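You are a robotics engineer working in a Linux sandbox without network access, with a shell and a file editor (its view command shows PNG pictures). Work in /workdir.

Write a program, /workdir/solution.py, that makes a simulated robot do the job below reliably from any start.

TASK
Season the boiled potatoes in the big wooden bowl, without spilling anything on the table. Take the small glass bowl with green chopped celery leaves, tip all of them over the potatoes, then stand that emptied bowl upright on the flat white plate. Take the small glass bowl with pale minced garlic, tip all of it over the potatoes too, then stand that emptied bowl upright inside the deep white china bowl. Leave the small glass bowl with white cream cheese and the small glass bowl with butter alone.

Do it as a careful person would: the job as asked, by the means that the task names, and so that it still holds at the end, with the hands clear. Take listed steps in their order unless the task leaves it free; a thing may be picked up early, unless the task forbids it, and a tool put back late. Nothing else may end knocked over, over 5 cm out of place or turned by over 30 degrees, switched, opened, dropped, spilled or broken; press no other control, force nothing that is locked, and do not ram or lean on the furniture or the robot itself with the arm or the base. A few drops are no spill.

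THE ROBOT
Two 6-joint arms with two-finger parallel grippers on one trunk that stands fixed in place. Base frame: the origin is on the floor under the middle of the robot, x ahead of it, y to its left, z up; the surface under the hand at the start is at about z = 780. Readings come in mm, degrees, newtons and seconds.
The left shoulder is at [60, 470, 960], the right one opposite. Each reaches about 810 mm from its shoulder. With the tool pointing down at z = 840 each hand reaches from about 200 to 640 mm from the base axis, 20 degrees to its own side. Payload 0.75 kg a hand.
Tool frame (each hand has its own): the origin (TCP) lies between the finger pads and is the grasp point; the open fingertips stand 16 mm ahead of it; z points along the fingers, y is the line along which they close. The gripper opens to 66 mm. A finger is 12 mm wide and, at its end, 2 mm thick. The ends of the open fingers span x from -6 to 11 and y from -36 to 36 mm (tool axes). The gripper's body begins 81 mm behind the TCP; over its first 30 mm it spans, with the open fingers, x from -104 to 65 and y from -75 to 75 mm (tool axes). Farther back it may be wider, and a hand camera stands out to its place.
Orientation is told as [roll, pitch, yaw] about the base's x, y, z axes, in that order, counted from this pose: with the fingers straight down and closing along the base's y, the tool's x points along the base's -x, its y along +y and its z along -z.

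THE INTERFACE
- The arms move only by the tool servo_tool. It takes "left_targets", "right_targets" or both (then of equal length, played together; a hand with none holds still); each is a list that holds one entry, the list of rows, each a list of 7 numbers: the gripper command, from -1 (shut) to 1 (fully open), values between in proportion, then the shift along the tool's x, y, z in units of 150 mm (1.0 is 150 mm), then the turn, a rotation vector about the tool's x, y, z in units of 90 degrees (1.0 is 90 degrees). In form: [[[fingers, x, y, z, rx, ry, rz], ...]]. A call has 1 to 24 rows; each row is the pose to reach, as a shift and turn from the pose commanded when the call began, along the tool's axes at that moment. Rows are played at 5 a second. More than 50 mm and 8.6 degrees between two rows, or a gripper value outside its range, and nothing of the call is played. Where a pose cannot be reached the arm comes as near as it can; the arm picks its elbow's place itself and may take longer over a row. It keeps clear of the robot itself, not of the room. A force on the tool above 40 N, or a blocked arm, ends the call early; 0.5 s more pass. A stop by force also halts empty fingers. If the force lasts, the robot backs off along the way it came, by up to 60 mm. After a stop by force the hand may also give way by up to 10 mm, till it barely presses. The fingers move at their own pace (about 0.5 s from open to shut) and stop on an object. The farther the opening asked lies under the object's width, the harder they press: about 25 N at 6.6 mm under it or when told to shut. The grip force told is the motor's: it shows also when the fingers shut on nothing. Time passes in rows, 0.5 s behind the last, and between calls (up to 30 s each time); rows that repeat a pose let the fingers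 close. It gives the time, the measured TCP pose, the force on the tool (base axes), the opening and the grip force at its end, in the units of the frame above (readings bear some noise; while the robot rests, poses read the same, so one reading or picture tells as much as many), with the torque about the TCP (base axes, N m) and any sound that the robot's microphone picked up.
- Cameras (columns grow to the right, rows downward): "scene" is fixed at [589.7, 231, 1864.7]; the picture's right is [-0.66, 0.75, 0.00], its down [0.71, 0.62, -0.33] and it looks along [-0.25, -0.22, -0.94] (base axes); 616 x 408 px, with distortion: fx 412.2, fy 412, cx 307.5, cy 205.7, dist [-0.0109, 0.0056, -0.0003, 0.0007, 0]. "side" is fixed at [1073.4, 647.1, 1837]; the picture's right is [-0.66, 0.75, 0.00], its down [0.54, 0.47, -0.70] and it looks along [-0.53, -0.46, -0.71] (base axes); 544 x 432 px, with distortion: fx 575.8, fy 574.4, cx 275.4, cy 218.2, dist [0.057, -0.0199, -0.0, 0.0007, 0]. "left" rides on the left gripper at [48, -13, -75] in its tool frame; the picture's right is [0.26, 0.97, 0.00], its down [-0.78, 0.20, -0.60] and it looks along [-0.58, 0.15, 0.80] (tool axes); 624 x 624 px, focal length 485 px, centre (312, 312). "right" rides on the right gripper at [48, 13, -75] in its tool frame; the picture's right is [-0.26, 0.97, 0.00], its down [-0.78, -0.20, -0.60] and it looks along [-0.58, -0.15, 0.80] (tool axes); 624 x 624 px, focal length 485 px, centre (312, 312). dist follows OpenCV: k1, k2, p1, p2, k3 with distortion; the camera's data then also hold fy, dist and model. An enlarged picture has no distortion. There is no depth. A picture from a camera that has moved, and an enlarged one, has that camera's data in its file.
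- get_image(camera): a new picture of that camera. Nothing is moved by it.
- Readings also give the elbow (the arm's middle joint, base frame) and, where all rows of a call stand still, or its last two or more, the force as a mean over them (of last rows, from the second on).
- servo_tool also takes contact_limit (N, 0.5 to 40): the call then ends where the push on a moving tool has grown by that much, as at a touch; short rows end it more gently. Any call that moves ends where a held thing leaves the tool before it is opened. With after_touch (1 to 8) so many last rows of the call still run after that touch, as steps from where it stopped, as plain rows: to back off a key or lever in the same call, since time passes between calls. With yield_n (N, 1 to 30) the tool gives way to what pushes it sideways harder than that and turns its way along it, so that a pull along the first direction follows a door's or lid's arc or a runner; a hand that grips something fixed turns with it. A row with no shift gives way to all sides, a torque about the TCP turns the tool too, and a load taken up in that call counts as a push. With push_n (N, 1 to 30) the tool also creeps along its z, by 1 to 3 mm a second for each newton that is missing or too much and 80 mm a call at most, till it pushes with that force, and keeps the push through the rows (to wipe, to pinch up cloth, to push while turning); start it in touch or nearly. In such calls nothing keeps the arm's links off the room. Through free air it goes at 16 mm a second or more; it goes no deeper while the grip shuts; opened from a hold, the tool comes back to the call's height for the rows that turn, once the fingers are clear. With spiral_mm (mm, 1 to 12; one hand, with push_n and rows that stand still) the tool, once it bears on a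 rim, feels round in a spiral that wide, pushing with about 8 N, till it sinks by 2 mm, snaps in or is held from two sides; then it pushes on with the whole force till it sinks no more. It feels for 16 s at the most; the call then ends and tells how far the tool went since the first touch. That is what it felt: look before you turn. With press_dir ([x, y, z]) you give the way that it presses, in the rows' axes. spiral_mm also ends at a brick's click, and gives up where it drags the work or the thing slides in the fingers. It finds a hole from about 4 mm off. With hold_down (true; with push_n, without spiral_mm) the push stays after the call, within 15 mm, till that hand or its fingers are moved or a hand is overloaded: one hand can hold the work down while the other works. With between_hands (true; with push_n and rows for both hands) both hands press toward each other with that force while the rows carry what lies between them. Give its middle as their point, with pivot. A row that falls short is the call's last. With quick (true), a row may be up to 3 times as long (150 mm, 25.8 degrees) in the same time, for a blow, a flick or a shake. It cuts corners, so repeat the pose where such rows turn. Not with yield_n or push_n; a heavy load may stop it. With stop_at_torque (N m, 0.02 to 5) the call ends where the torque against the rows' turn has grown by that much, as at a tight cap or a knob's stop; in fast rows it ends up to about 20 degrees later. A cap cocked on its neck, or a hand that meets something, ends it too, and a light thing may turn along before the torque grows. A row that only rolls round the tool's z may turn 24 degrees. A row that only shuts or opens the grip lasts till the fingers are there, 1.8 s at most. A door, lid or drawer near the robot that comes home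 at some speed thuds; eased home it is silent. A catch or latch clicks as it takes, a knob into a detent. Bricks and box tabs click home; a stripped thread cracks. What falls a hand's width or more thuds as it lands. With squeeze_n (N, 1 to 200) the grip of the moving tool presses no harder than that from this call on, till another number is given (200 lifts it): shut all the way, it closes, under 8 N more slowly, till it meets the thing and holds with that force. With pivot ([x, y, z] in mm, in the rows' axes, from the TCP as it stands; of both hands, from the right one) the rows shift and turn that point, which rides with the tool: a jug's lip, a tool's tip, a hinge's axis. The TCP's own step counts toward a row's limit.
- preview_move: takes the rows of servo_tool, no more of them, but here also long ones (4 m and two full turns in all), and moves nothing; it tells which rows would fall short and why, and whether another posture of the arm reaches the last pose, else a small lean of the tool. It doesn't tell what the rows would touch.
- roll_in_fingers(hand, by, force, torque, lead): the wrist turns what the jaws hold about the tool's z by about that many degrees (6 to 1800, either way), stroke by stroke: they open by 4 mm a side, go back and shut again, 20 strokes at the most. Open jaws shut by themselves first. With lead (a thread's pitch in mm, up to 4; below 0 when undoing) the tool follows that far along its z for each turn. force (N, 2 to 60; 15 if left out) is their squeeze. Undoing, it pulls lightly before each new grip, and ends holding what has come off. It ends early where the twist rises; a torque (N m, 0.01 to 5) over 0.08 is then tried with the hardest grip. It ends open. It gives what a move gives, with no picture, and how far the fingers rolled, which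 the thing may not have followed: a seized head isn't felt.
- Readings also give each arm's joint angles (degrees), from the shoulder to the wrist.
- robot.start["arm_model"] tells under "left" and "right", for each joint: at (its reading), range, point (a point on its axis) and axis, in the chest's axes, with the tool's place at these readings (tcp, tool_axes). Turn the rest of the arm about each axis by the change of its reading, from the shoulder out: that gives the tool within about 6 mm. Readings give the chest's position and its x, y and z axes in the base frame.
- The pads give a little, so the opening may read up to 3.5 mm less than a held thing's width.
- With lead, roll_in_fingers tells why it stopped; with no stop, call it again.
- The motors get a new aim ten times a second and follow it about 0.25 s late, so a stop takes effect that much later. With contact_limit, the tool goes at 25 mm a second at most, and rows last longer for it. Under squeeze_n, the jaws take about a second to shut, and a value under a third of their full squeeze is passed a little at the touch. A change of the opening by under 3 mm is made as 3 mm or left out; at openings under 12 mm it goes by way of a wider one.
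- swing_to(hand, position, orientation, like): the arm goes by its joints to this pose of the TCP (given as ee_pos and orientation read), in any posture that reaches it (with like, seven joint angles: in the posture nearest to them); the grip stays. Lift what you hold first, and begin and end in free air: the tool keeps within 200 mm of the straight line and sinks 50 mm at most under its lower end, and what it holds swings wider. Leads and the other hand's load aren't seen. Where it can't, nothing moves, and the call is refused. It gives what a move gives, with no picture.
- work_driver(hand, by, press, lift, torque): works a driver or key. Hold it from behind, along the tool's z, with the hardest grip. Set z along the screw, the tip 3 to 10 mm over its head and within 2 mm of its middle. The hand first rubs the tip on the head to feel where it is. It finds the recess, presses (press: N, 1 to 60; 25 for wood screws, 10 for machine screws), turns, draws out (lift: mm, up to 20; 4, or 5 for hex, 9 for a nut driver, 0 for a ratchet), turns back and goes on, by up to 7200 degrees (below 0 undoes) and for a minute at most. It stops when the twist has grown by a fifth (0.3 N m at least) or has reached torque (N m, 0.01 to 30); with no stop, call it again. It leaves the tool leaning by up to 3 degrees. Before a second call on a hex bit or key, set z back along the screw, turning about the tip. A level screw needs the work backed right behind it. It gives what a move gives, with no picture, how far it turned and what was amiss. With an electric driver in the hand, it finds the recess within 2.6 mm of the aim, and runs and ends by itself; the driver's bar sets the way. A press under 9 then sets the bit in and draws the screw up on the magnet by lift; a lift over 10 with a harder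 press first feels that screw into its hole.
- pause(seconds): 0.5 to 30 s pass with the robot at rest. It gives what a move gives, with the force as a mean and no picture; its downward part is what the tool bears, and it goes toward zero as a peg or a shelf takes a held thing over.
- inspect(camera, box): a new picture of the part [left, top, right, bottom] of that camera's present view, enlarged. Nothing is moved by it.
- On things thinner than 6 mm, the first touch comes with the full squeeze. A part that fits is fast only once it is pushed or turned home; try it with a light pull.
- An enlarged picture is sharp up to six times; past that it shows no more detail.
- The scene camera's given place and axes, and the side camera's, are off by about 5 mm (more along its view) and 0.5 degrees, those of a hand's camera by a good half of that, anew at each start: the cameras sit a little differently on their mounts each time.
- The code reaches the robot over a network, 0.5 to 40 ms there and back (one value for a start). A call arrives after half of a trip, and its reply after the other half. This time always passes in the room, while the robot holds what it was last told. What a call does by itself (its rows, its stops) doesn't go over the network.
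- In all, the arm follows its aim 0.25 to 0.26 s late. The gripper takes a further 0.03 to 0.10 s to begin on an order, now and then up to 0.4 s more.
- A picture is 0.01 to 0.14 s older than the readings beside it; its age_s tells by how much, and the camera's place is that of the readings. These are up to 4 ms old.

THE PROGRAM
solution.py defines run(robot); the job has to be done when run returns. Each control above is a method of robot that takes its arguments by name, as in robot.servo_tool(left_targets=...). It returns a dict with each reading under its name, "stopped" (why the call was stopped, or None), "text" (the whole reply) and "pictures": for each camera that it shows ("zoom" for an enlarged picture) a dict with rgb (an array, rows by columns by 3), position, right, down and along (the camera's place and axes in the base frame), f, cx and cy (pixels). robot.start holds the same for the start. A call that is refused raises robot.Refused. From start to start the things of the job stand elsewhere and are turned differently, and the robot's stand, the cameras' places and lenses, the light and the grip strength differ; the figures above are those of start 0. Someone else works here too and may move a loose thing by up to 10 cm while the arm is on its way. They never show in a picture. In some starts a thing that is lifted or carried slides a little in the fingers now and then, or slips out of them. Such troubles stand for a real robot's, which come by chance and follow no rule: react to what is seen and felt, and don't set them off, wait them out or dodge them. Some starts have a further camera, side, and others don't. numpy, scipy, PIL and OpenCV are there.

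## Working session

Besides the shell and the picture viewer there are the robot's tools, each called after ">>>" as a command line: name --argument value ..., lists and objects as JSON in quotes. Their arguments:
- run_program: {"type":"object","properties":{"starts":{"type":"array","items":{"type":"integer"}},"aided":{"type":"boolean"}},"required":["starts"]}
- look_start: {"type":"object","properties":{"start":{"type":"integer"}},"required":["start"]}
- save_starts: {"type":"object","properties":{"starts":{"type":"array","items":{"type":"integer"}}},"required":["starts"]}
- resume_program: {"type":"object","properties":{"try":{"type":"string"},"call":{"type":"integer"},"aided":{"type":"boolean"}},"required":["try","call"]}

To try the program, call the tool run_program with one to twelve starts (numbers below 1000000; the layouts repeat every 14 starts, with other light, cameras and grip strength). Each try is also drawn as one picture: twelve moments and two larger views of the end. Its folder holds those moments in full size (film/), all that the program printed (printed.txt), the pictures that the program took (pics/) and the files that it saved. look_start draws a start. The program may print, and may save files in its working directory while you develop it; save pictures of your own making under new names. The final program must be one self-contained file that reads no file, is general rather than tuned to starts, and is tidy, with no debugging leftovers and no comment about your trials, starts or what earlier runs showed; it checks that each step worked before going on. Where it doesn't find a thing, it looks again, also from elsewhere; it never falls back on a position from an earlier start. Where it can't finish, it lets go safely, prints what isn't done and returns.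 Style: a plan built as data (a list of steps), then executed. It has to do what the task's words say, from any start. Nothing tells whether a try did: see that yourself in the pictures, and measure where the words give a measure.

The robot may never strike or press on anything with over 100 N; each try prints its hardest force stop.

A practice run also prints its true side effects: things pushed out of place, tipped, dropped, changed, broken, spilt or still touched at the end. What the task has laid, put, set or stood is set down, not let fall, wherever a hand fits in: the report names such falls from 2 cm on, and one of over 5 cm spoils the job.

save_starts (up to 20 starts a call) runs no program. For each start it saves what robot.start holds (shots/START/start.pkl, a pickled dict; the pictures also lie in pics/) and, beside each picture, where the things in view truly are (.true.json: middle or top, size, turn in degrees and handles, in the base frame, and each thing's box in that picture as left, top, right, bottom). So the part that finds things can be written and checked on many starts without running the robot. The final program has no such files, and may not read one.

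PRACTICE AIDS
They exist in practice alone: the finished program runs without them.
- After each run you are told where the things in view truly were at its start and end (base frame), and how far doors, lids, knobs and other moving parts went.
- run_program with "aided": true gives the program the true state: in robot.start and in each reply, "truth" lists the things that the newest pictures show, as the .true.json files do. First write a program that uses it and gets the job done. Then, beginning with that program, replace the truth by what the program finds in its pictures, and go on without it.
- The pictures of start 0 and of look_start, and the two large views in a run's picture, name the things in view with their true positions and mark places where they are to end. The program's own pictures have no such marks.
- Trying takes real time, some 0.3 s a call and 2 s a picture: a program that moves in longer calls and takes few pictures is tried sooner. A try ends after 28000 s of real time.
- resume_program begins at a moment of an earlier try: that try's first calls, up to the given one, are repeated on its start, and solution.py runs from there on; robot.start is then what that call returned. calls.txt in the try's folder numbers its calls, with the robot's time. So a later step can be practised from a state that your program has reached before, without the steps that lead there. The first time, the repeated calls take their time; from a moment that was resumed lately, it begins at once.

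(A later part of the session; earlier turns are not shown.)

>>> run_program --starts '[124,125,126,127,128,129,130,131,132,133,134,135]'

```text
start 124: the program ran to its end; ended at 173 s after 101 calls; force stops 0; side effects: none; picture: runs/094_start124/film.png
truly, at the start (base frame, mm): small glass bowl middle [550.0, -230.0, 801.0], turned -90.0 degrees; wooden bowl middle [530.0, 0.0, 822.0], turned -90.0 degrees; side plate middle [395.0, -240.0, 790.0], turned -90.0 degrees; small glass bowl middle [540.0, 230.0, 801.0], turned -90.0 degrees; serving dish middle [402.0, 280.0, 814.0], turned -89.0 degrees; serving spoon middle [434.0, -4.0, 845.0], turned -134.0 degrees; potato piece middle [457.0, 11.0, 798.0], turned -89.0 degrees; potato piece middle [481.0, -3.0, 815.0], turned -97.0 degrees; potato piece middle [472.0, -20.0, 798.0], turned -93.0 degrees; potato piece middle [487.0, -60.0, 800.0], turned -90.0 degrees; potato piece middle [509.0, -40.0, 814.0], turned -89.0 degrees; potato piece middle [471.0, 25.0, 795.0], turned -89.0 degrees; potato piece middle [504.0, -75.0, 801.0], turned -92.0 degrees; potato piece middle [520.0, 45.0, 814.0], turned -86.0 degrees; potato piece middle [482.0, 5.0, 796.0], turned -92.0 degrees; potato piece middle [494.0, -38.0, 794.0], turned -98.0 degrees
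truly, at the end (base frame, mm): small glass bowl middle [393.0, -242.0, 807.0], turned -58.0 degrees; wooden bowl middle [530.0, 0.0, 822.0], turned -90.0 degrees; side plate middle [395.0, -240.0, 790.0], turned -90.0 degrees; small glass bowl middle [389.0, 287.0, 809.0], turned -74.0 degrees; serving dish middle [389.0, 290.0, 814.0], turned -89.0 degrees; dish cloth middle [601.0, -701.0, 769.0], its own corners [[434.0, -573.0, 769.0], [471.0, -858.0, 769.0], [759.0, -825.0, 769.0], [721.0, -540.0, 770.0]], 100% lying open
truly, parts that move: salt spout flap turns from 0 (shut) to 55 (open) degrees: -0 at the start, -0 to -0 on the way, -0 at the end
Both bowls are emptied over the potatoes and stand in their places.

start 125: the program ran to its end; ended at 169 s after 105 calls; force stops 0; side effects: none; picture: runs/094_start125/film.png
truly, at the start (base frame, mm): small glass bowl middle [600.0, -180.0, 801.0], turned -90.0 degrees; wooden bowl middle [580.0, 50.0, 822.0], turned -90.0 degrees; side plate middle [425.0, -238.0, 790.0], turned -100.0 degrees; small glass bowl middle [590.0, 264.0, 801.0], turned -170.0 degrees; serving dish middle [426.0, 400.0, 814.0], turned -78.0 degrees; serving spoon middle [484.0, 46.0, 845.0], turned -134.0 degrees; potato piece middle [507.0, 61.0, 798.0], turned -89.0 degrees; potato piece middle [531.0, 47.0, 815.0], turned -97.0 degrees; potato piece middle [570.0, 95.0, 814.0], turned -86.0 degrees; potato piece middle [532.0, 55.0, 796.0], turned -92.0 degrees; potato piece middle [523.0, 30.0, 798.0], turned -93.0 degrees; potato piece middle [552.0, 74.0, 797.0], turned -91.0 degrees; potato piece middle [563.0, 50.0, 811.0], turned -85.0 degrees; potato piece middle [578.0, 92.0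, 796.0], turned -89.0 degrees; potato piece middle [584.0, 72.0, 809.0], turned -97.0 degrees; potato piece middle [559.0, 10.0, 814.0], turned -89.0 degrees
truly, at the end (base frame, mm): small glass bowl middle [428.0, -245.0, 807.0], turned -75.0 degrees; wooden bowl middle [580.0, 50.0, 822.0], turned -90.0 degrees; side plate middle [425.0, -238.0, 790.0], turned -100.0 degrees; small glass bowl middle [427.0, 401.0, 809.0], turned -167.0 degrees; serving dish middle [420.0, 404.0, 814.0], turned -78.0 degrees; dish cloth middle [651.0, -651.0, 769.0], its own corners [[484.0, -523.0, 769.0], [521.0, -808.0, 769.0], [809.0, -775.0, 769.0], [771.0, -490.0, 770.0]], 100% lying open
Both bowls are emptied over the potatoes and stand in their places.

start 126: the program ran to its end; ended at 176 s after 102 calls; force stops 0; side effects: none; picture: runs/094_start126/film.png
truly, at the start (base frame, mm): small glass bowl middle [550.0, -230.0, 801.0], turned -90.0 degrees; wooden bowl middle [530.0, 0.0, 822.0], turned -90.0 degrees; side plate middle [388.0, -296.0, 790.0], turned 93.0 degrees; small glass bowl middle [541.0, 316.0, 801.0], turned -7.0 degrees; serving dish middle [371.0, 265.0, 814.0], turned 61.0 degrees; serving spoon middle [434.0, -4.0, 845.0], turned -134.0 degrees; potato piece middle [457.0, 11.0, 798.0], turned -89.0 degrees; potato piece middle [481.0, -3.0, 815.0], turned -97.0 degrees; potato piece middle [487.0, -60.0, 800.0], turned -90.0 degrees; potato piece middle [471.0, 25.0, 795.0], turned -89.0 degrees; potato piece middle [472.0, -20.0, 798.0], turned -93.0 degrees; potato piece middle [509.0, -40.0, 814.0], turned -89.0 degrees; potato piece middle [504.0, -75.0, 801.0], turned -92.0 degrees; potato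 piece middle [520.0, 45.0, 814.0], turned -86.0 degrees; potato piece middle [494.0, -38.0, 794.0], turned -98.0 degrees; potato piece middle [502.0, 24.0, 797.0], turned -91.0 degrees
truly, at the end (base frame, mm): small glass bowl middle [385.0, -288.0, 807.0], turned -64.0 degrees; wooden bowl middle [530.0, 0.0, 822.0], turned -90.0 degrees; side plate middle [388.0, -296.0, 790.0], turned 93.0 degrees; small glass bowl middle [376.0, 258.0, 809.0], turned -32.0 degrees; serving dish middle [371.0, 266.0, 814.0], turned 64.0 degrees; teaspoon middle [620.0, 700.0, 787.0], turned -78.0 degrees; dish cloth middle [601.0, -701.0, 769.0], its own corners [[434.0, -573.0, 769.0], [471.0, -858.0, 769.0], [759.0, -825.0, 769.0], [721.0, -540.0, 770.0]], 100% lying open
truly, parts that move: kitchen scale tare button slides from 0 (shut) to 2 (open) mm: -0 at the start, -0 to -0 on the way, -0 at the end
Both bowls are emptied over the potatoes and stand in their places.

start 127: the program ran to its end; ended at 280 s after 181 calls; force stops 0; side effects: none; picture: runs/094_start127/film.png
truly, at the start (base frame, mm): small glass bowl middle [500.0, -230.0, 801.0], turned -90.0 degrees; wooden bowl middle [480.0, 0.0, 822.0], turned -90.0 degrees; side plate middle [345.0, -240.0, 790.0], turned -90.0 degrees; small glass bowl middle [490.0, 230.0, 801.0], turned -90.0 degrees; serving dish middle [330.0, 312.0, 814.0], turned -25.0 degrees; serving spoon middle [384.0, -4.0, 845.0], turned -134.0 degrees; potato piece middle [407.0, 11.0, 798.0], turned -89.0 degrees; potato piece middle [437.0, -60.0, 800.0], turned -90.0 degrees; potato piece middle [431.0, -3.0, 815.0], turned -97.0 degrees; potato piece middle [422.0, -20.0, 798.0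], turned -93.0 degrees; potato piece middle [459.0, -40.0, 814.0], turned -89.0 degrees; potato piece middle [421.0, 25.0, 795.0], turned -89.0 degrees; potato piece middle [454.0, -75.0, 801.0], turned -92.0 degrees; potato piece middle [470.0, 45.0, 814.0], turned -86.0 degrees; potato piece middle [444.0, -38.0, 794.0], turned -98.0 degrees; potato piece middle [481.0, -61.0, 814.0], turned -83.0 degrees
truly, at the end (base frame, mm): small glass bowl middle [347.0, -235.0, 807.0], turned -76.0 degrees; wooden bowl middle [481.0, -1.0, 822.0], turned -91.0 degrees; side plate middle [345.0, -240.0, 790.0], turned -90.0 degrees; small glass bowl middle [581.0, 177.0, 809.0], turned -5.0 degrees; serving dish middle [330.0, 312.0, 814.0], turned -25.0 degrees; dish cloth middle [551.0, -701.0, 769.0], its own corners [[384.0, -573.0, 769.0], [421.0, -858.0, 769.0], [709.0, -825.0, 769.0], [671.0, -540.0, 770.0]], 100% lying open
truly, parts that move: salt spout flap turns from 0 (shut) to 55 (open) degrees: -0 at the start, -0 to -0 on the way, -0 at the end
Trouble: the fingers didn't get the glass bowl's wall.
Trouble: the fingers didn't get the glass bowl's wall.
Trouble: the fingers didn't get the glass bowl's wall.
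Trouble: the fingers didn't get the glass bowl's wall.
Trouble: the fingers didn't get the glass bowl's wall.
Trouble: the fingers didn't get the glass bowl's wall.
Not done: take the garlic bowl; tip the garlic over the potatoes; stand the garlic bowl in the china bowl; see that the celery bowl is still on the plate; see that the garlic bowl is still in the china bowl.

start 128: the program ran to its end; ended at 169 s after 99 calls; force stops 0; side effects: none; picture: runs/094_start128/film.png
truly, at the start (base frame, mm): small glass bowl middle [550.0, -230.0, 801.0], turned -90.0 degrees; wooden bowl middle [530.0, 0.0, 822.0], turned -90.0 degrees; side plate middle [372.0, -261.0, 790.0], turned -90.0 degrees; small glass bowl middle [543.0, 277.0, 801.0], turned -84.0 degrees; serving dish middle [358.0, 255.0, 814.0], turned 161.0 degrees; serving spoon middle [434.0, -4.0, 845.0], turned -134.0 degrees; potato piece middle [487.0, -60.0, 800.0], turned -90.0 degrees; potato piece middle [504.0, -75.0, 801.0], turned -92.0 degrees; potato piece middle [509.0, -40.0, 814.0], turned -89.0 degrees; potato piece middle [481.0, -3.0, 815.0], turned -97.0 degrees; potato piece middle [472.0, -20.0, 798.0], turned -93.0 degrees; potato piece middle [457.0, 11.0, 798.0], turned -89.0 degrees; potato piece middle [539.0, -93.0, 807.0], turned -90.0 degrees; potato piece middle [531.0, -61.0, 814.0], turned -83.0 degrees; potato piece middle [494.0, -38.0, 794.0], turned -98.0 degrees; potato piece middle [520.0, -66.0, 793.0], turned -90.0 degrees
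truly, at the end (base frame, mm): small glass bowl middle [381.0, -262.0, 807.0], turned -62.0 degrees; wooden bowl middle [530.0, 0.0, 822.0], turned -90.0 degrees; side plate middle [372.0, -261.0, 790.0], turned -90.0 degrees; small glass bowl middle [361.0, 258.0, 809.0], turned -119.0 degrees; serving dish middle [354.0, 261.0, 814.0], turned 162.0 degrees; teaspoon middle [620.0, 700.0, 787.0], turned -78.0 degrees; dish cloth middle [601.0, -701.0, 769.0], its own corners [[434.0, -573.0, 769.0], [471.0, -858.0, 769.0], [759.0, -825.0, 769.0], [721.0, -540.0, 770.0]], 100% lying open
truly, parts that move: kitchen scale tare button slides from 0 (shut) to 2 (open) mm: -0 at the start, -0 to -0 on the way, -0 at the end
Both bowls are emptied over the potatoes and stand in their places.

start 129: the program ran to its end; ended at 174 s after 101 calls; force stops 0; side effects: none; picture: runs/094_start129/film.png
truly, at the start (base frame, mm): small glass bowl middle [550.0, -230.0, 801.0], turned -90.0 degrees; wooden bowl middle [530.0, 0.0, 822.0], turned -90.0 degrees; side plate middle [395.0, -240.0, 790.0], turned -90.0 degrees; small glass bowl middle [545.0, 264.0, 801.0], turned 3.0 degrees; serving dish middle [366.0, 296.0, 814.0], turned -111.0 degrees; serving spoon middle [434.0, -4.0, 845.0], turned -134.0 degrees; potato piece middle [457.0, 11.0, 798.0], turned -89.0 degrees; potato piece middle [481.0, -3.0, 815.0], turned -97.0 degrees; potato piece middle [471.0, 25.0, 795.0], turned -89.0 degrees; potato piece middle [487.0, -60.0, 800.0], turned -90.0 degrees; potato piece middle [472.0, -20.0, 798.0], turned -93.0 degrees; potato piece middle [482.0, 5.0, 796.0], turned -92.0 degrees; potato piece middle [520.0, 45.0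, 814.0], turned -86.0 degrees; potato piece middle [509.0, -40.0, 814.0], turned -89.0 degrees; potato piece middle [504.0, -75.0, 801.0], turned -92.0 degrees; potato piece middle [502.0, 24.0, 797.0], turned -91.0 degrees
truly, at the end (base frame, mm): small glass bowl middle [399.0, -242.0, 807.0], turned -66.0 degrees; wooden bowl middle [530.0, 0.0, 822.0], turned -90.0 degrees; side plate middle [395.0, -240.0, 790.0], turned -90.0 degrees; small glass bowl middle [362.0, 307.0, 809.0], turned 0.0 degrees; serving dish middle [359.0, 303.0, 814.0], turned -110.0 degrees; dish cloth middle [601.0, -701.0, 769.0], its own corners [[434.0, -573.0, 769.0], [471.0, -858.0, 769.0], [759.0, -825.0, 769.0], [721.0, -540.0, 770.0]], 100% lying open; teaspoon middle [620.0, 700.0, 787.0], turned -78.0 degrees
truly, parts that move: kitchen scale tare button slides from 0 (shut) to 2 (open) mm: -0 at the start, -0 to -0 on the way, -0 at the end; salt spout flap turns from 0 (shut) to 55 (open) degrees: -0 at the start, -0 to -0 on the way, -0 at the end
Both bowls are emptied over the potatoes and stand in their places.

start 130: the program ran to its end; ended at 177 s after 100 calls; force stops 0; side effects: none; picture: runs/094_start130/film.png
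truly, at the start (base frame, mm): small glass bowl middle [500.0, -230.0, 801.0], turned -90.0 degrees; wooden bowl middle [480.0, 0.0, 822.0], turned -90.0 degrees; side plate middle [345.0, -240.0, 790.0], turned -90.0 degrees; small glass bowl middle [477.0, 334.0, 801.0], turned -54.0 degrees; serving dish middle [307.0, 306.0, 814.0], turned 73.0 degrees; serving spoon middle [384.0, -4.0, 845.0], turned -134.0 degrees; potato piece middle [431.0, -2.0, 815.0], turned -97.0 degrees; potato piece middle [437.0, -59.0, 800.0], turned -90.0 degrees; potato piece middle [407.0, 11.0, 798.0], turned -89.0 degrees; potato piece middle [423.0, -19.0, 798.0], turned -93.0 degrees; potato piece middle [459.0, -40.0, 814.0], turned -89.0 degrees; potato piece middle [454.0, -75.0, 801.0], turned -92.0 degrees; potato piece middle [444.0, -38.0, 794.0], turned -98.0 degrees; potato piece middle [481.0, -61.0, 814.0], turned -83.0 degrees; potato piece middle [432.0, 5.0, 796.0], turned -92.0 degrees; potato piece middle [463.0, 0.0, 811.0], turned -85.0 degrees
truly, at the end (base frame, mm): small glass bowl middle [351.0, -243.0, 807.0], turned -57.0 degrees; wooden bowl middle [480.0, 0.0, 822.0], turned -90.0 degrees; side plate middle [345.0, -240.0, 790.0], turned -90.0 degrees; small glass bowl middle [298.0, 301.0, 809.0], turned -13.0 degrees; serving dish middle [297.0, 303.0, 814.0], turned 69.0 degrees; dish cloth middle [551.0, -701.0, 769.0], its own corners [[384.0, -573.0, 769.0], [421.0, -857.0, 769.0], [709.0, -825.0, 769.0], [671.0, -540.0, 770.0]], 100% lying open
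Both bowls are emptied over the potatoes and stand in their places.

start 131: the program ran to its end; ended at 170 s after 100 calls; force stops 0; side effects: none; picture: runs/094_start131/film.png
truly, at the start (base frame, mm): small glass bowl middle [500.0, -180.0, 801.0], turned -90.0 degrees; wooden bowl middle [480.0, 50.0, 822.0], turned -90.0 degrees; side plate middle [345.0, -190.0, 790.0], turned -90.0 degrees; small glass bowl middle [478.0, 346.0, 801.0], turned 94.0 degrees; serving dish middle [319.0, 395.0, 814.0], turned -16.0 degrees; serving spoon middle [384.0, 46.0, 845.0], turned -134.0 degrees; potato piece middle [431.0, 47.0, 815.0], turned -97.0 degrees; potato piece middle [437.0, -10.0, 800.0], turned -90.0 degrees; potato piece middle [423.0, 30.0, 798.0], turned -93.0 degrees; potato piece middle [459.0, 10.0, 814.0], turned -89.0 degrees; potato piece middle [407.0, 61.0, 798.0], turned -89.0 degrees; potato piece middle [454.0, -25.0, 801.0], turned -92.0 degrees; potato piece middle [444.0, 12.0, 794.0], turned -98.0 degrees; potato piece middle [481.0, -11.0, 814.0], turned -83.0 degrees; potato piece middle [432.0, 55.0, 796.0], turned -92.0 degrees; potato piece middle [463.0, 50.0, 811.0], turned -85.0 degrees
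truly, at the end (base frame, mm): small glass bowl middle [362.0, -204.0, 807.0], turned -64.0 degrees; wooden bowl middle [480.0, 50.0, 822.0], turned -90.0 degrees; side plate middle [345.0, -190.0, 790.0], turned -90.0 degrees; small glass bowl middle [315.0, 403.0, 809.0], turned 84.0 degrees; serving dish middle [312.0, 394.0, 814.0], turned -15.0 degrees; dish cloth middle [551.0, -651.0, 769.0], its own corners [[384.0, -523.0, 769.0], [421.0, -808.0, 769.0], [709.0, -775.0, 769.0], [671.0, -490.0, 770.0]], 100% lying open
Both bowls are emptied over the potatoes and stand in their places.

start 132: the program ran to its end; ended at 171 s after 101 calls; force stops 0; side effects: none; picture: runs/094_start132/film.png
truly, at the start (base frame, mm): small glass bowl middle [550.0, -180.0, 801.0], turned -90.0 degrees; wooden bowl middle [530.0, 50.0, 822.0], turned -90.0 degrees; side plate middle [395.0, -190.0, 790.0], turned -90.0 degrees; small glass bowl middle [534.0, 372.0, 801.0], turned -26.0 degrees; serving dish middle [361.0, 325.0, 814.0], turned -64.0 degrees; serving spoon middle [434.0, 46.0, 845.0], turned -134.0 degrees; potato piece middle [487.0, -9.0, 800.0], turned -90.0 degrees; potato piece middle [473.0, 31.0, 798.0], turned -93.0 degrees; potato piece middle [481.0, 48.0, 815.0], turned -97.0 degrees; potato piece middle [504.0, -25.0, 801.0], turned -92.0 degrees; potato piece middle [457.0, 61.0, 798.0], turned -89.0 degrees; potato piece middle [509.0, 10.0, 814.0], turned -89.0 degrees; potato piece middle [494.0, 12.0, 794.0], turned -98.0 degrees; potato piece middle [531.0, -11.0, 814.0], turned -83.0 degrees; potato piece middle [539.0, -43.0, 807.0], turned -90.0 degrees; potato piece middle [498.0, 29.0, 794.0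], turned -89.0 degrees
truly, at the end (base frame, mm): small glass bowl middle [390.0, -187.0, 807.0], turned -69.0 degrees; wooden bowl middle [530.0, 50.0, 822.0], turned -90.0 degrees; side plate middle [395.0, -190.0, 790.0], turned -90.0 degrees; small glass bowl middle [351.0, 320.0, 809.0], turned -62.0 degrees; serving dish middle [353.0, 329.0, 814.0], turned -66.0 degrees; dish cloth middle [601.0, -651.0, 769.0], its own corners [[434.0, -523.0, 769.0], [471.0, -807.0, 769.0], [759.0, -775.0, 769.0], [721.0, -490.0, 770.0]], 100% lying open; teaspoon middle [620.0, 750.0, 787.0], turned -78.0 degrees
truly, parts that move: kitchen scale tare button slides from 0 (shut) to 2 (open) mm: -0 at the start, -0 to -0 on the way, -0 at the end
Both bowls are emptied over the potatoes and stand in their places.

start 133: the program ran to its end; ended at 170 s after 103 calls; force stops 0; side effects: none; picture: runs/094_start133/film.png
truly, at the start (base frame, mm): small glass bowl middle [600.0, -230.0, 801.0], turned -90.0 degrees; wooden bowl middle [580.0, 0.0, 822.0], turned -90.0 degrees; side plate middle [445.0, -240.0, 790.0], turned -90.0 degrees; small glass bowl middle [588.0, 363.0, 801.0], turned -141.0 degrees; serving dish middle [407.0, 279.0, 814.0], turned -162.0 degrees; serving spoon middle [484.0, -4.0, 845.0], turned -134.0 degrees; potato piece middle [507.0, 11.0, 798.0], turned -89.0 degrees; potato piece middle [521.0, 25.0, 795.0], turned -89.0 degrees; potato piece middle [531.0, -3.0, 815.0], turned -97.0 degrees; potato piece middle [522.0, -20.0, 798.0], turned -93.0 degrees; potato piece middle [532.0, 5.0, 796.0], turned -92.0 degrees; potato piece middle [570.0, 45.0, 814.0], turned -86.0 degrees; potato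 piece middle [552.0, 24.0, 797.0], turned -91.0 degrees; potato piece middle [563.0, 0.0, 811.0], turned -85.0 degrees
truly, at the end (base frame, mm): small glass bowl middle [432.0, -254.0, 807.0], turned -83.0 degrees; wooden bowl middle [580.0, 0.0, 822.0], turned -90.0 degrees; side plate middle [445.0, -240.0, 790.0], turned -90.0 degrees; small glass bowl middle [418.0, 280.0, 810.0], turned -172.0 degrees; serving dish middle [408.0, 282.0, 814.0], turned -159.0 degrees; teaspoon middle [670.0, 700.0, 787.0], turned -78.0 degrees; dish cloth middle [651.0, -701.0, 769.0], its own corners [[484.0, -573.0, 769.0], [521.0, -858.0, 769.0], [809.0, -825.0, 769.0], [771.0, -540.0, 770.0]], 100% lying open
Both bowls are emptied over the potatoes and stand in their places.

start 134: the program ran to its end; ended at 171 s after 102 calls; force stops 0; side effects: none; picture: runs/094_start134/film.png
truly, at the start (base frame, mm): small glass bowl middle [600.0, -180.0, 801.0], turned -90.0 degrees; wooden bowl middle [580.0, 50.0, 822.0], turned -90.0 degrees; side plate middle [445.0, -190.0, 790.0], turned -90.0 degrees; small glass bowl middle [593.0, 293.0, 801.0], turned -13.0 degrees; serving dish middle [410.0, 364.0, 814.0], turned 73.0 degrees; serving spoon middle [484.0, 46.0, 845.0], turned -134.0 degrees; potato piece middle [537.0, -9.0, 800.0], turned -90.0 degrees; potato piece middle [523.0, 31.0, 798.0], turned -93.0 degrees; potato piece middle [507.0, 61.0, 798.0], turned -89.0 degrees; potato piece middle [531.0, 48.0, 815.0], turned -97.0 degrees; potato piece middle [554.0, -25.0, 801.0], turned -92.0 degrees; potato piece middle [559.0, 10.0, 814.0], turned -89.0 degrees; potato piece middle [544.0, 12.0, 794.0], turned -98.0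 degrees
truly, at the end (base frame, mm): small glass bowl middle [441.0, -188.0, 807.0], turned -80.0 degrees; wooden bowl middle [580.0, 50.0, 822.0], turned -90.0 degrees; side plate middle [445.0, -190.0, 790.0], turned -90.0 degrees; small glass bowl middle [415.0, 355.0, 809.0], turned -29.0 degrees; serving dish middle [410.0, 362.0, 814.0], turned 75.0 degrees; dish cloth middle [651.0, -651.0, 769.0], its own corners [[484.0, -523.0, 769.0], [521.0, -807.0, 769.0], [809.0, -775.0, 769.0], [771.0, -490.0, 770.0]], 100% lying open
Both bowls are emptied over the potatoes and stand in their places.

start 135: the program ran to its end; ended at 174 s after 103 calls; force stops 0; side effects: none; picture: runs/094_start135/film.png
truly, at the start (base frame, mm): small glass bowl middle [550.0, -230.0, 801.0], turned -90.0 degrees; wooden bowl middle [530.0, 0.0, 822.0], turned -90.0 degrees; side plate middle [395.0, -240.0, 790.0], turned -90.0 degrees; small glass bowl middle [530.0, 257.0, 801.0], turned 130.0 degrees; serving dish middle [380.0, 240.0, 814.0], turned -90.0 degrees; serving spoon middle [434.0, -4.0, 845.0], turned -134.0 degrees; potato piece middle [481.0, -3.0, 815.0], turned -97.0 degrees; potato piece middle [457.0, 11.0, 798.0], turned -89.0 degrees; potato piece middle [487.0, -60.0, 800.0], turned -90.0 degrees; potato piece middle [472.0, -20.0, 798.0], turned -93.0 degrees; potato piece middle [509.0, -40.0, 814.0], turned -89.0 degrees; potato piece middle [471.0, 25.0, 795.0], turned -89.0 degrees; potato piece middle [504.0, -75.0, 801.0], turned -92.0 degrees; potato piece middle [494.0, -38.0, 794.0], turned -98.0 degrees; potato piece middle [520.0, 45.0, 814.0], turned -86.0 degrees; potato piece middle [498.0,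 -22.0, 794.0], turned -89.0 degrees
truly, at the end (base frame, mm): small glass bowl middle [389.0, -241.0, 807.0], turned -66.0 degrees; wooden bowl middle [530.0, 0.0, 822.0], turned -90.0 degrees; side plate middle [395.0, -240.0, 790.0], turned -90.0 degrees; small glass bowl middle [371.0, 239.0, 809.0], turned 119.0 degrees; serving dish middle [371.0, 247.0, 814.0], turned -92.0 degrees; dish cloth middle [601.0, -701.0, 769.0], its own corners [[434.0, -573.0, 769.0], [471.0, -858.0, 769.0], [759.0, -825.0, 769.0], [721.0, -540.0, 770.0]], 100% lying open; teaspoon middle [620.0, 700.0, 787.0], turned -78.0 degrees
truly, parts that move: kitchen scale tare button slides from 0 (shut) to 2 (open) mm: -0 at the start, -0 to -0 on the way, -0 at the end
Both bowls are emptied over the potatoes and stand in their places.
```

```bash
cd /workdir && ls runs/094_start127/pics | grep png | tr '\n' ' '; sed -n 44,100p runs/094_start127/calls.txt | awk '{printf "%s:%s:%s ", $1,$2,substr($4,1,3)}'; python3 - <<'E'
import cv2,glob,numpy as np
F=sorted(glob.glob('/workdir/runs/094_start127/pics/*_left.png')+glob.glob('/workdir/runs/094_start127/pics/*_zoom.png'))[2:14]; ims=[]
for f in F:
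    im=cv2.resize(cv2.imread(f),(330,330)); im=(255*(im/255.)**0.7).astype(np.uint8); cv2.putText(im,f[-12:-4],(2,16),0,0.6,(0,0,255),2); ims.append(im)
cv2.imwrite('/workdir/tmp/a.png',np.vstack([np.hstack(ims[:6]),np.hstack(ims[6:12])]))
E
```

```text
000_left.png 000_right.png 000_scene.png 000_side.png 004_scene.png 005_scene.png 006_zoom.png 010_right.png 013_right.png 017_right.png 025_right.png 028_right.png 029_scene.png 042_right.png 058_right.png 062_scene.png 063_scene.png 064_zoom.png 068_left.png 072_left.png 075_left.png 088_scene.png 089_scene.png 090_zoom.png 094_left.png 097_left.png 100_left.png 112_scene.png 113_scene.png 114_zoom.png 115_zoom.png 118_left.png 122_left.png 125_left.png 137_scene.png 138_scene.png 139_zoom.png 142_left.png 146_left.png 149_left.png 160_scene.png 161_scene.png 162_zoom.png 165_left.png 168_left.png 172_left.png 183_scene.png 184_scene.png 185_zoom.png 186_zoom.png 187_zoom.png 188_zoom.png 189_zoom.png 190_zoom.png 191_side.png 192_zoom.png 195_left.png 198_left.png 202_left.png 44:82.0:ser 45:82.0:get 46:87.8:ser 47:90.5:ser 48:90.5:get 49:91.5:get 50:91.5:ins 51:97.1:ser 52:99.8:ser 53:99.8:get 54:102.8:ser 55:103.5:ser 56:103.5:get 57:104.7:ser 58:105.6:ser 59:105.6:get 60:107.2:ser 61:108.0:ser 62:108.7:ser 63:110.8:ser 64:112.3:ser 65:114.4:ser 66:115.5:ser 67:120.9:ser 68:123.8:ser 69:123.8:get 70:124.6:get 71:124.6:ins 72:130.1:ser 73:132.0:ser 74:132.0:get 75:133.9:ser 76:134.8:ser 77:134.8:get 78:135.8:ser 79:136.8:ser 80:136.8:get 81:138.4:ser 82:139.1:ser 83:139.8:ser 84:142.0:ser 85:143.5:ser 86:145.6:ser 87:146.7:ser 88:151.8:ser 89:154.0:ser 90:154.0:get 91:154.9:get 92:154.9:ins 93:155.0:ins 94:160.4:ser 95:162.6:ser 96:162.6:get 97:164.7:ser 98:165.4:ser 99:165.4:get 100:166.5:ser 
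```

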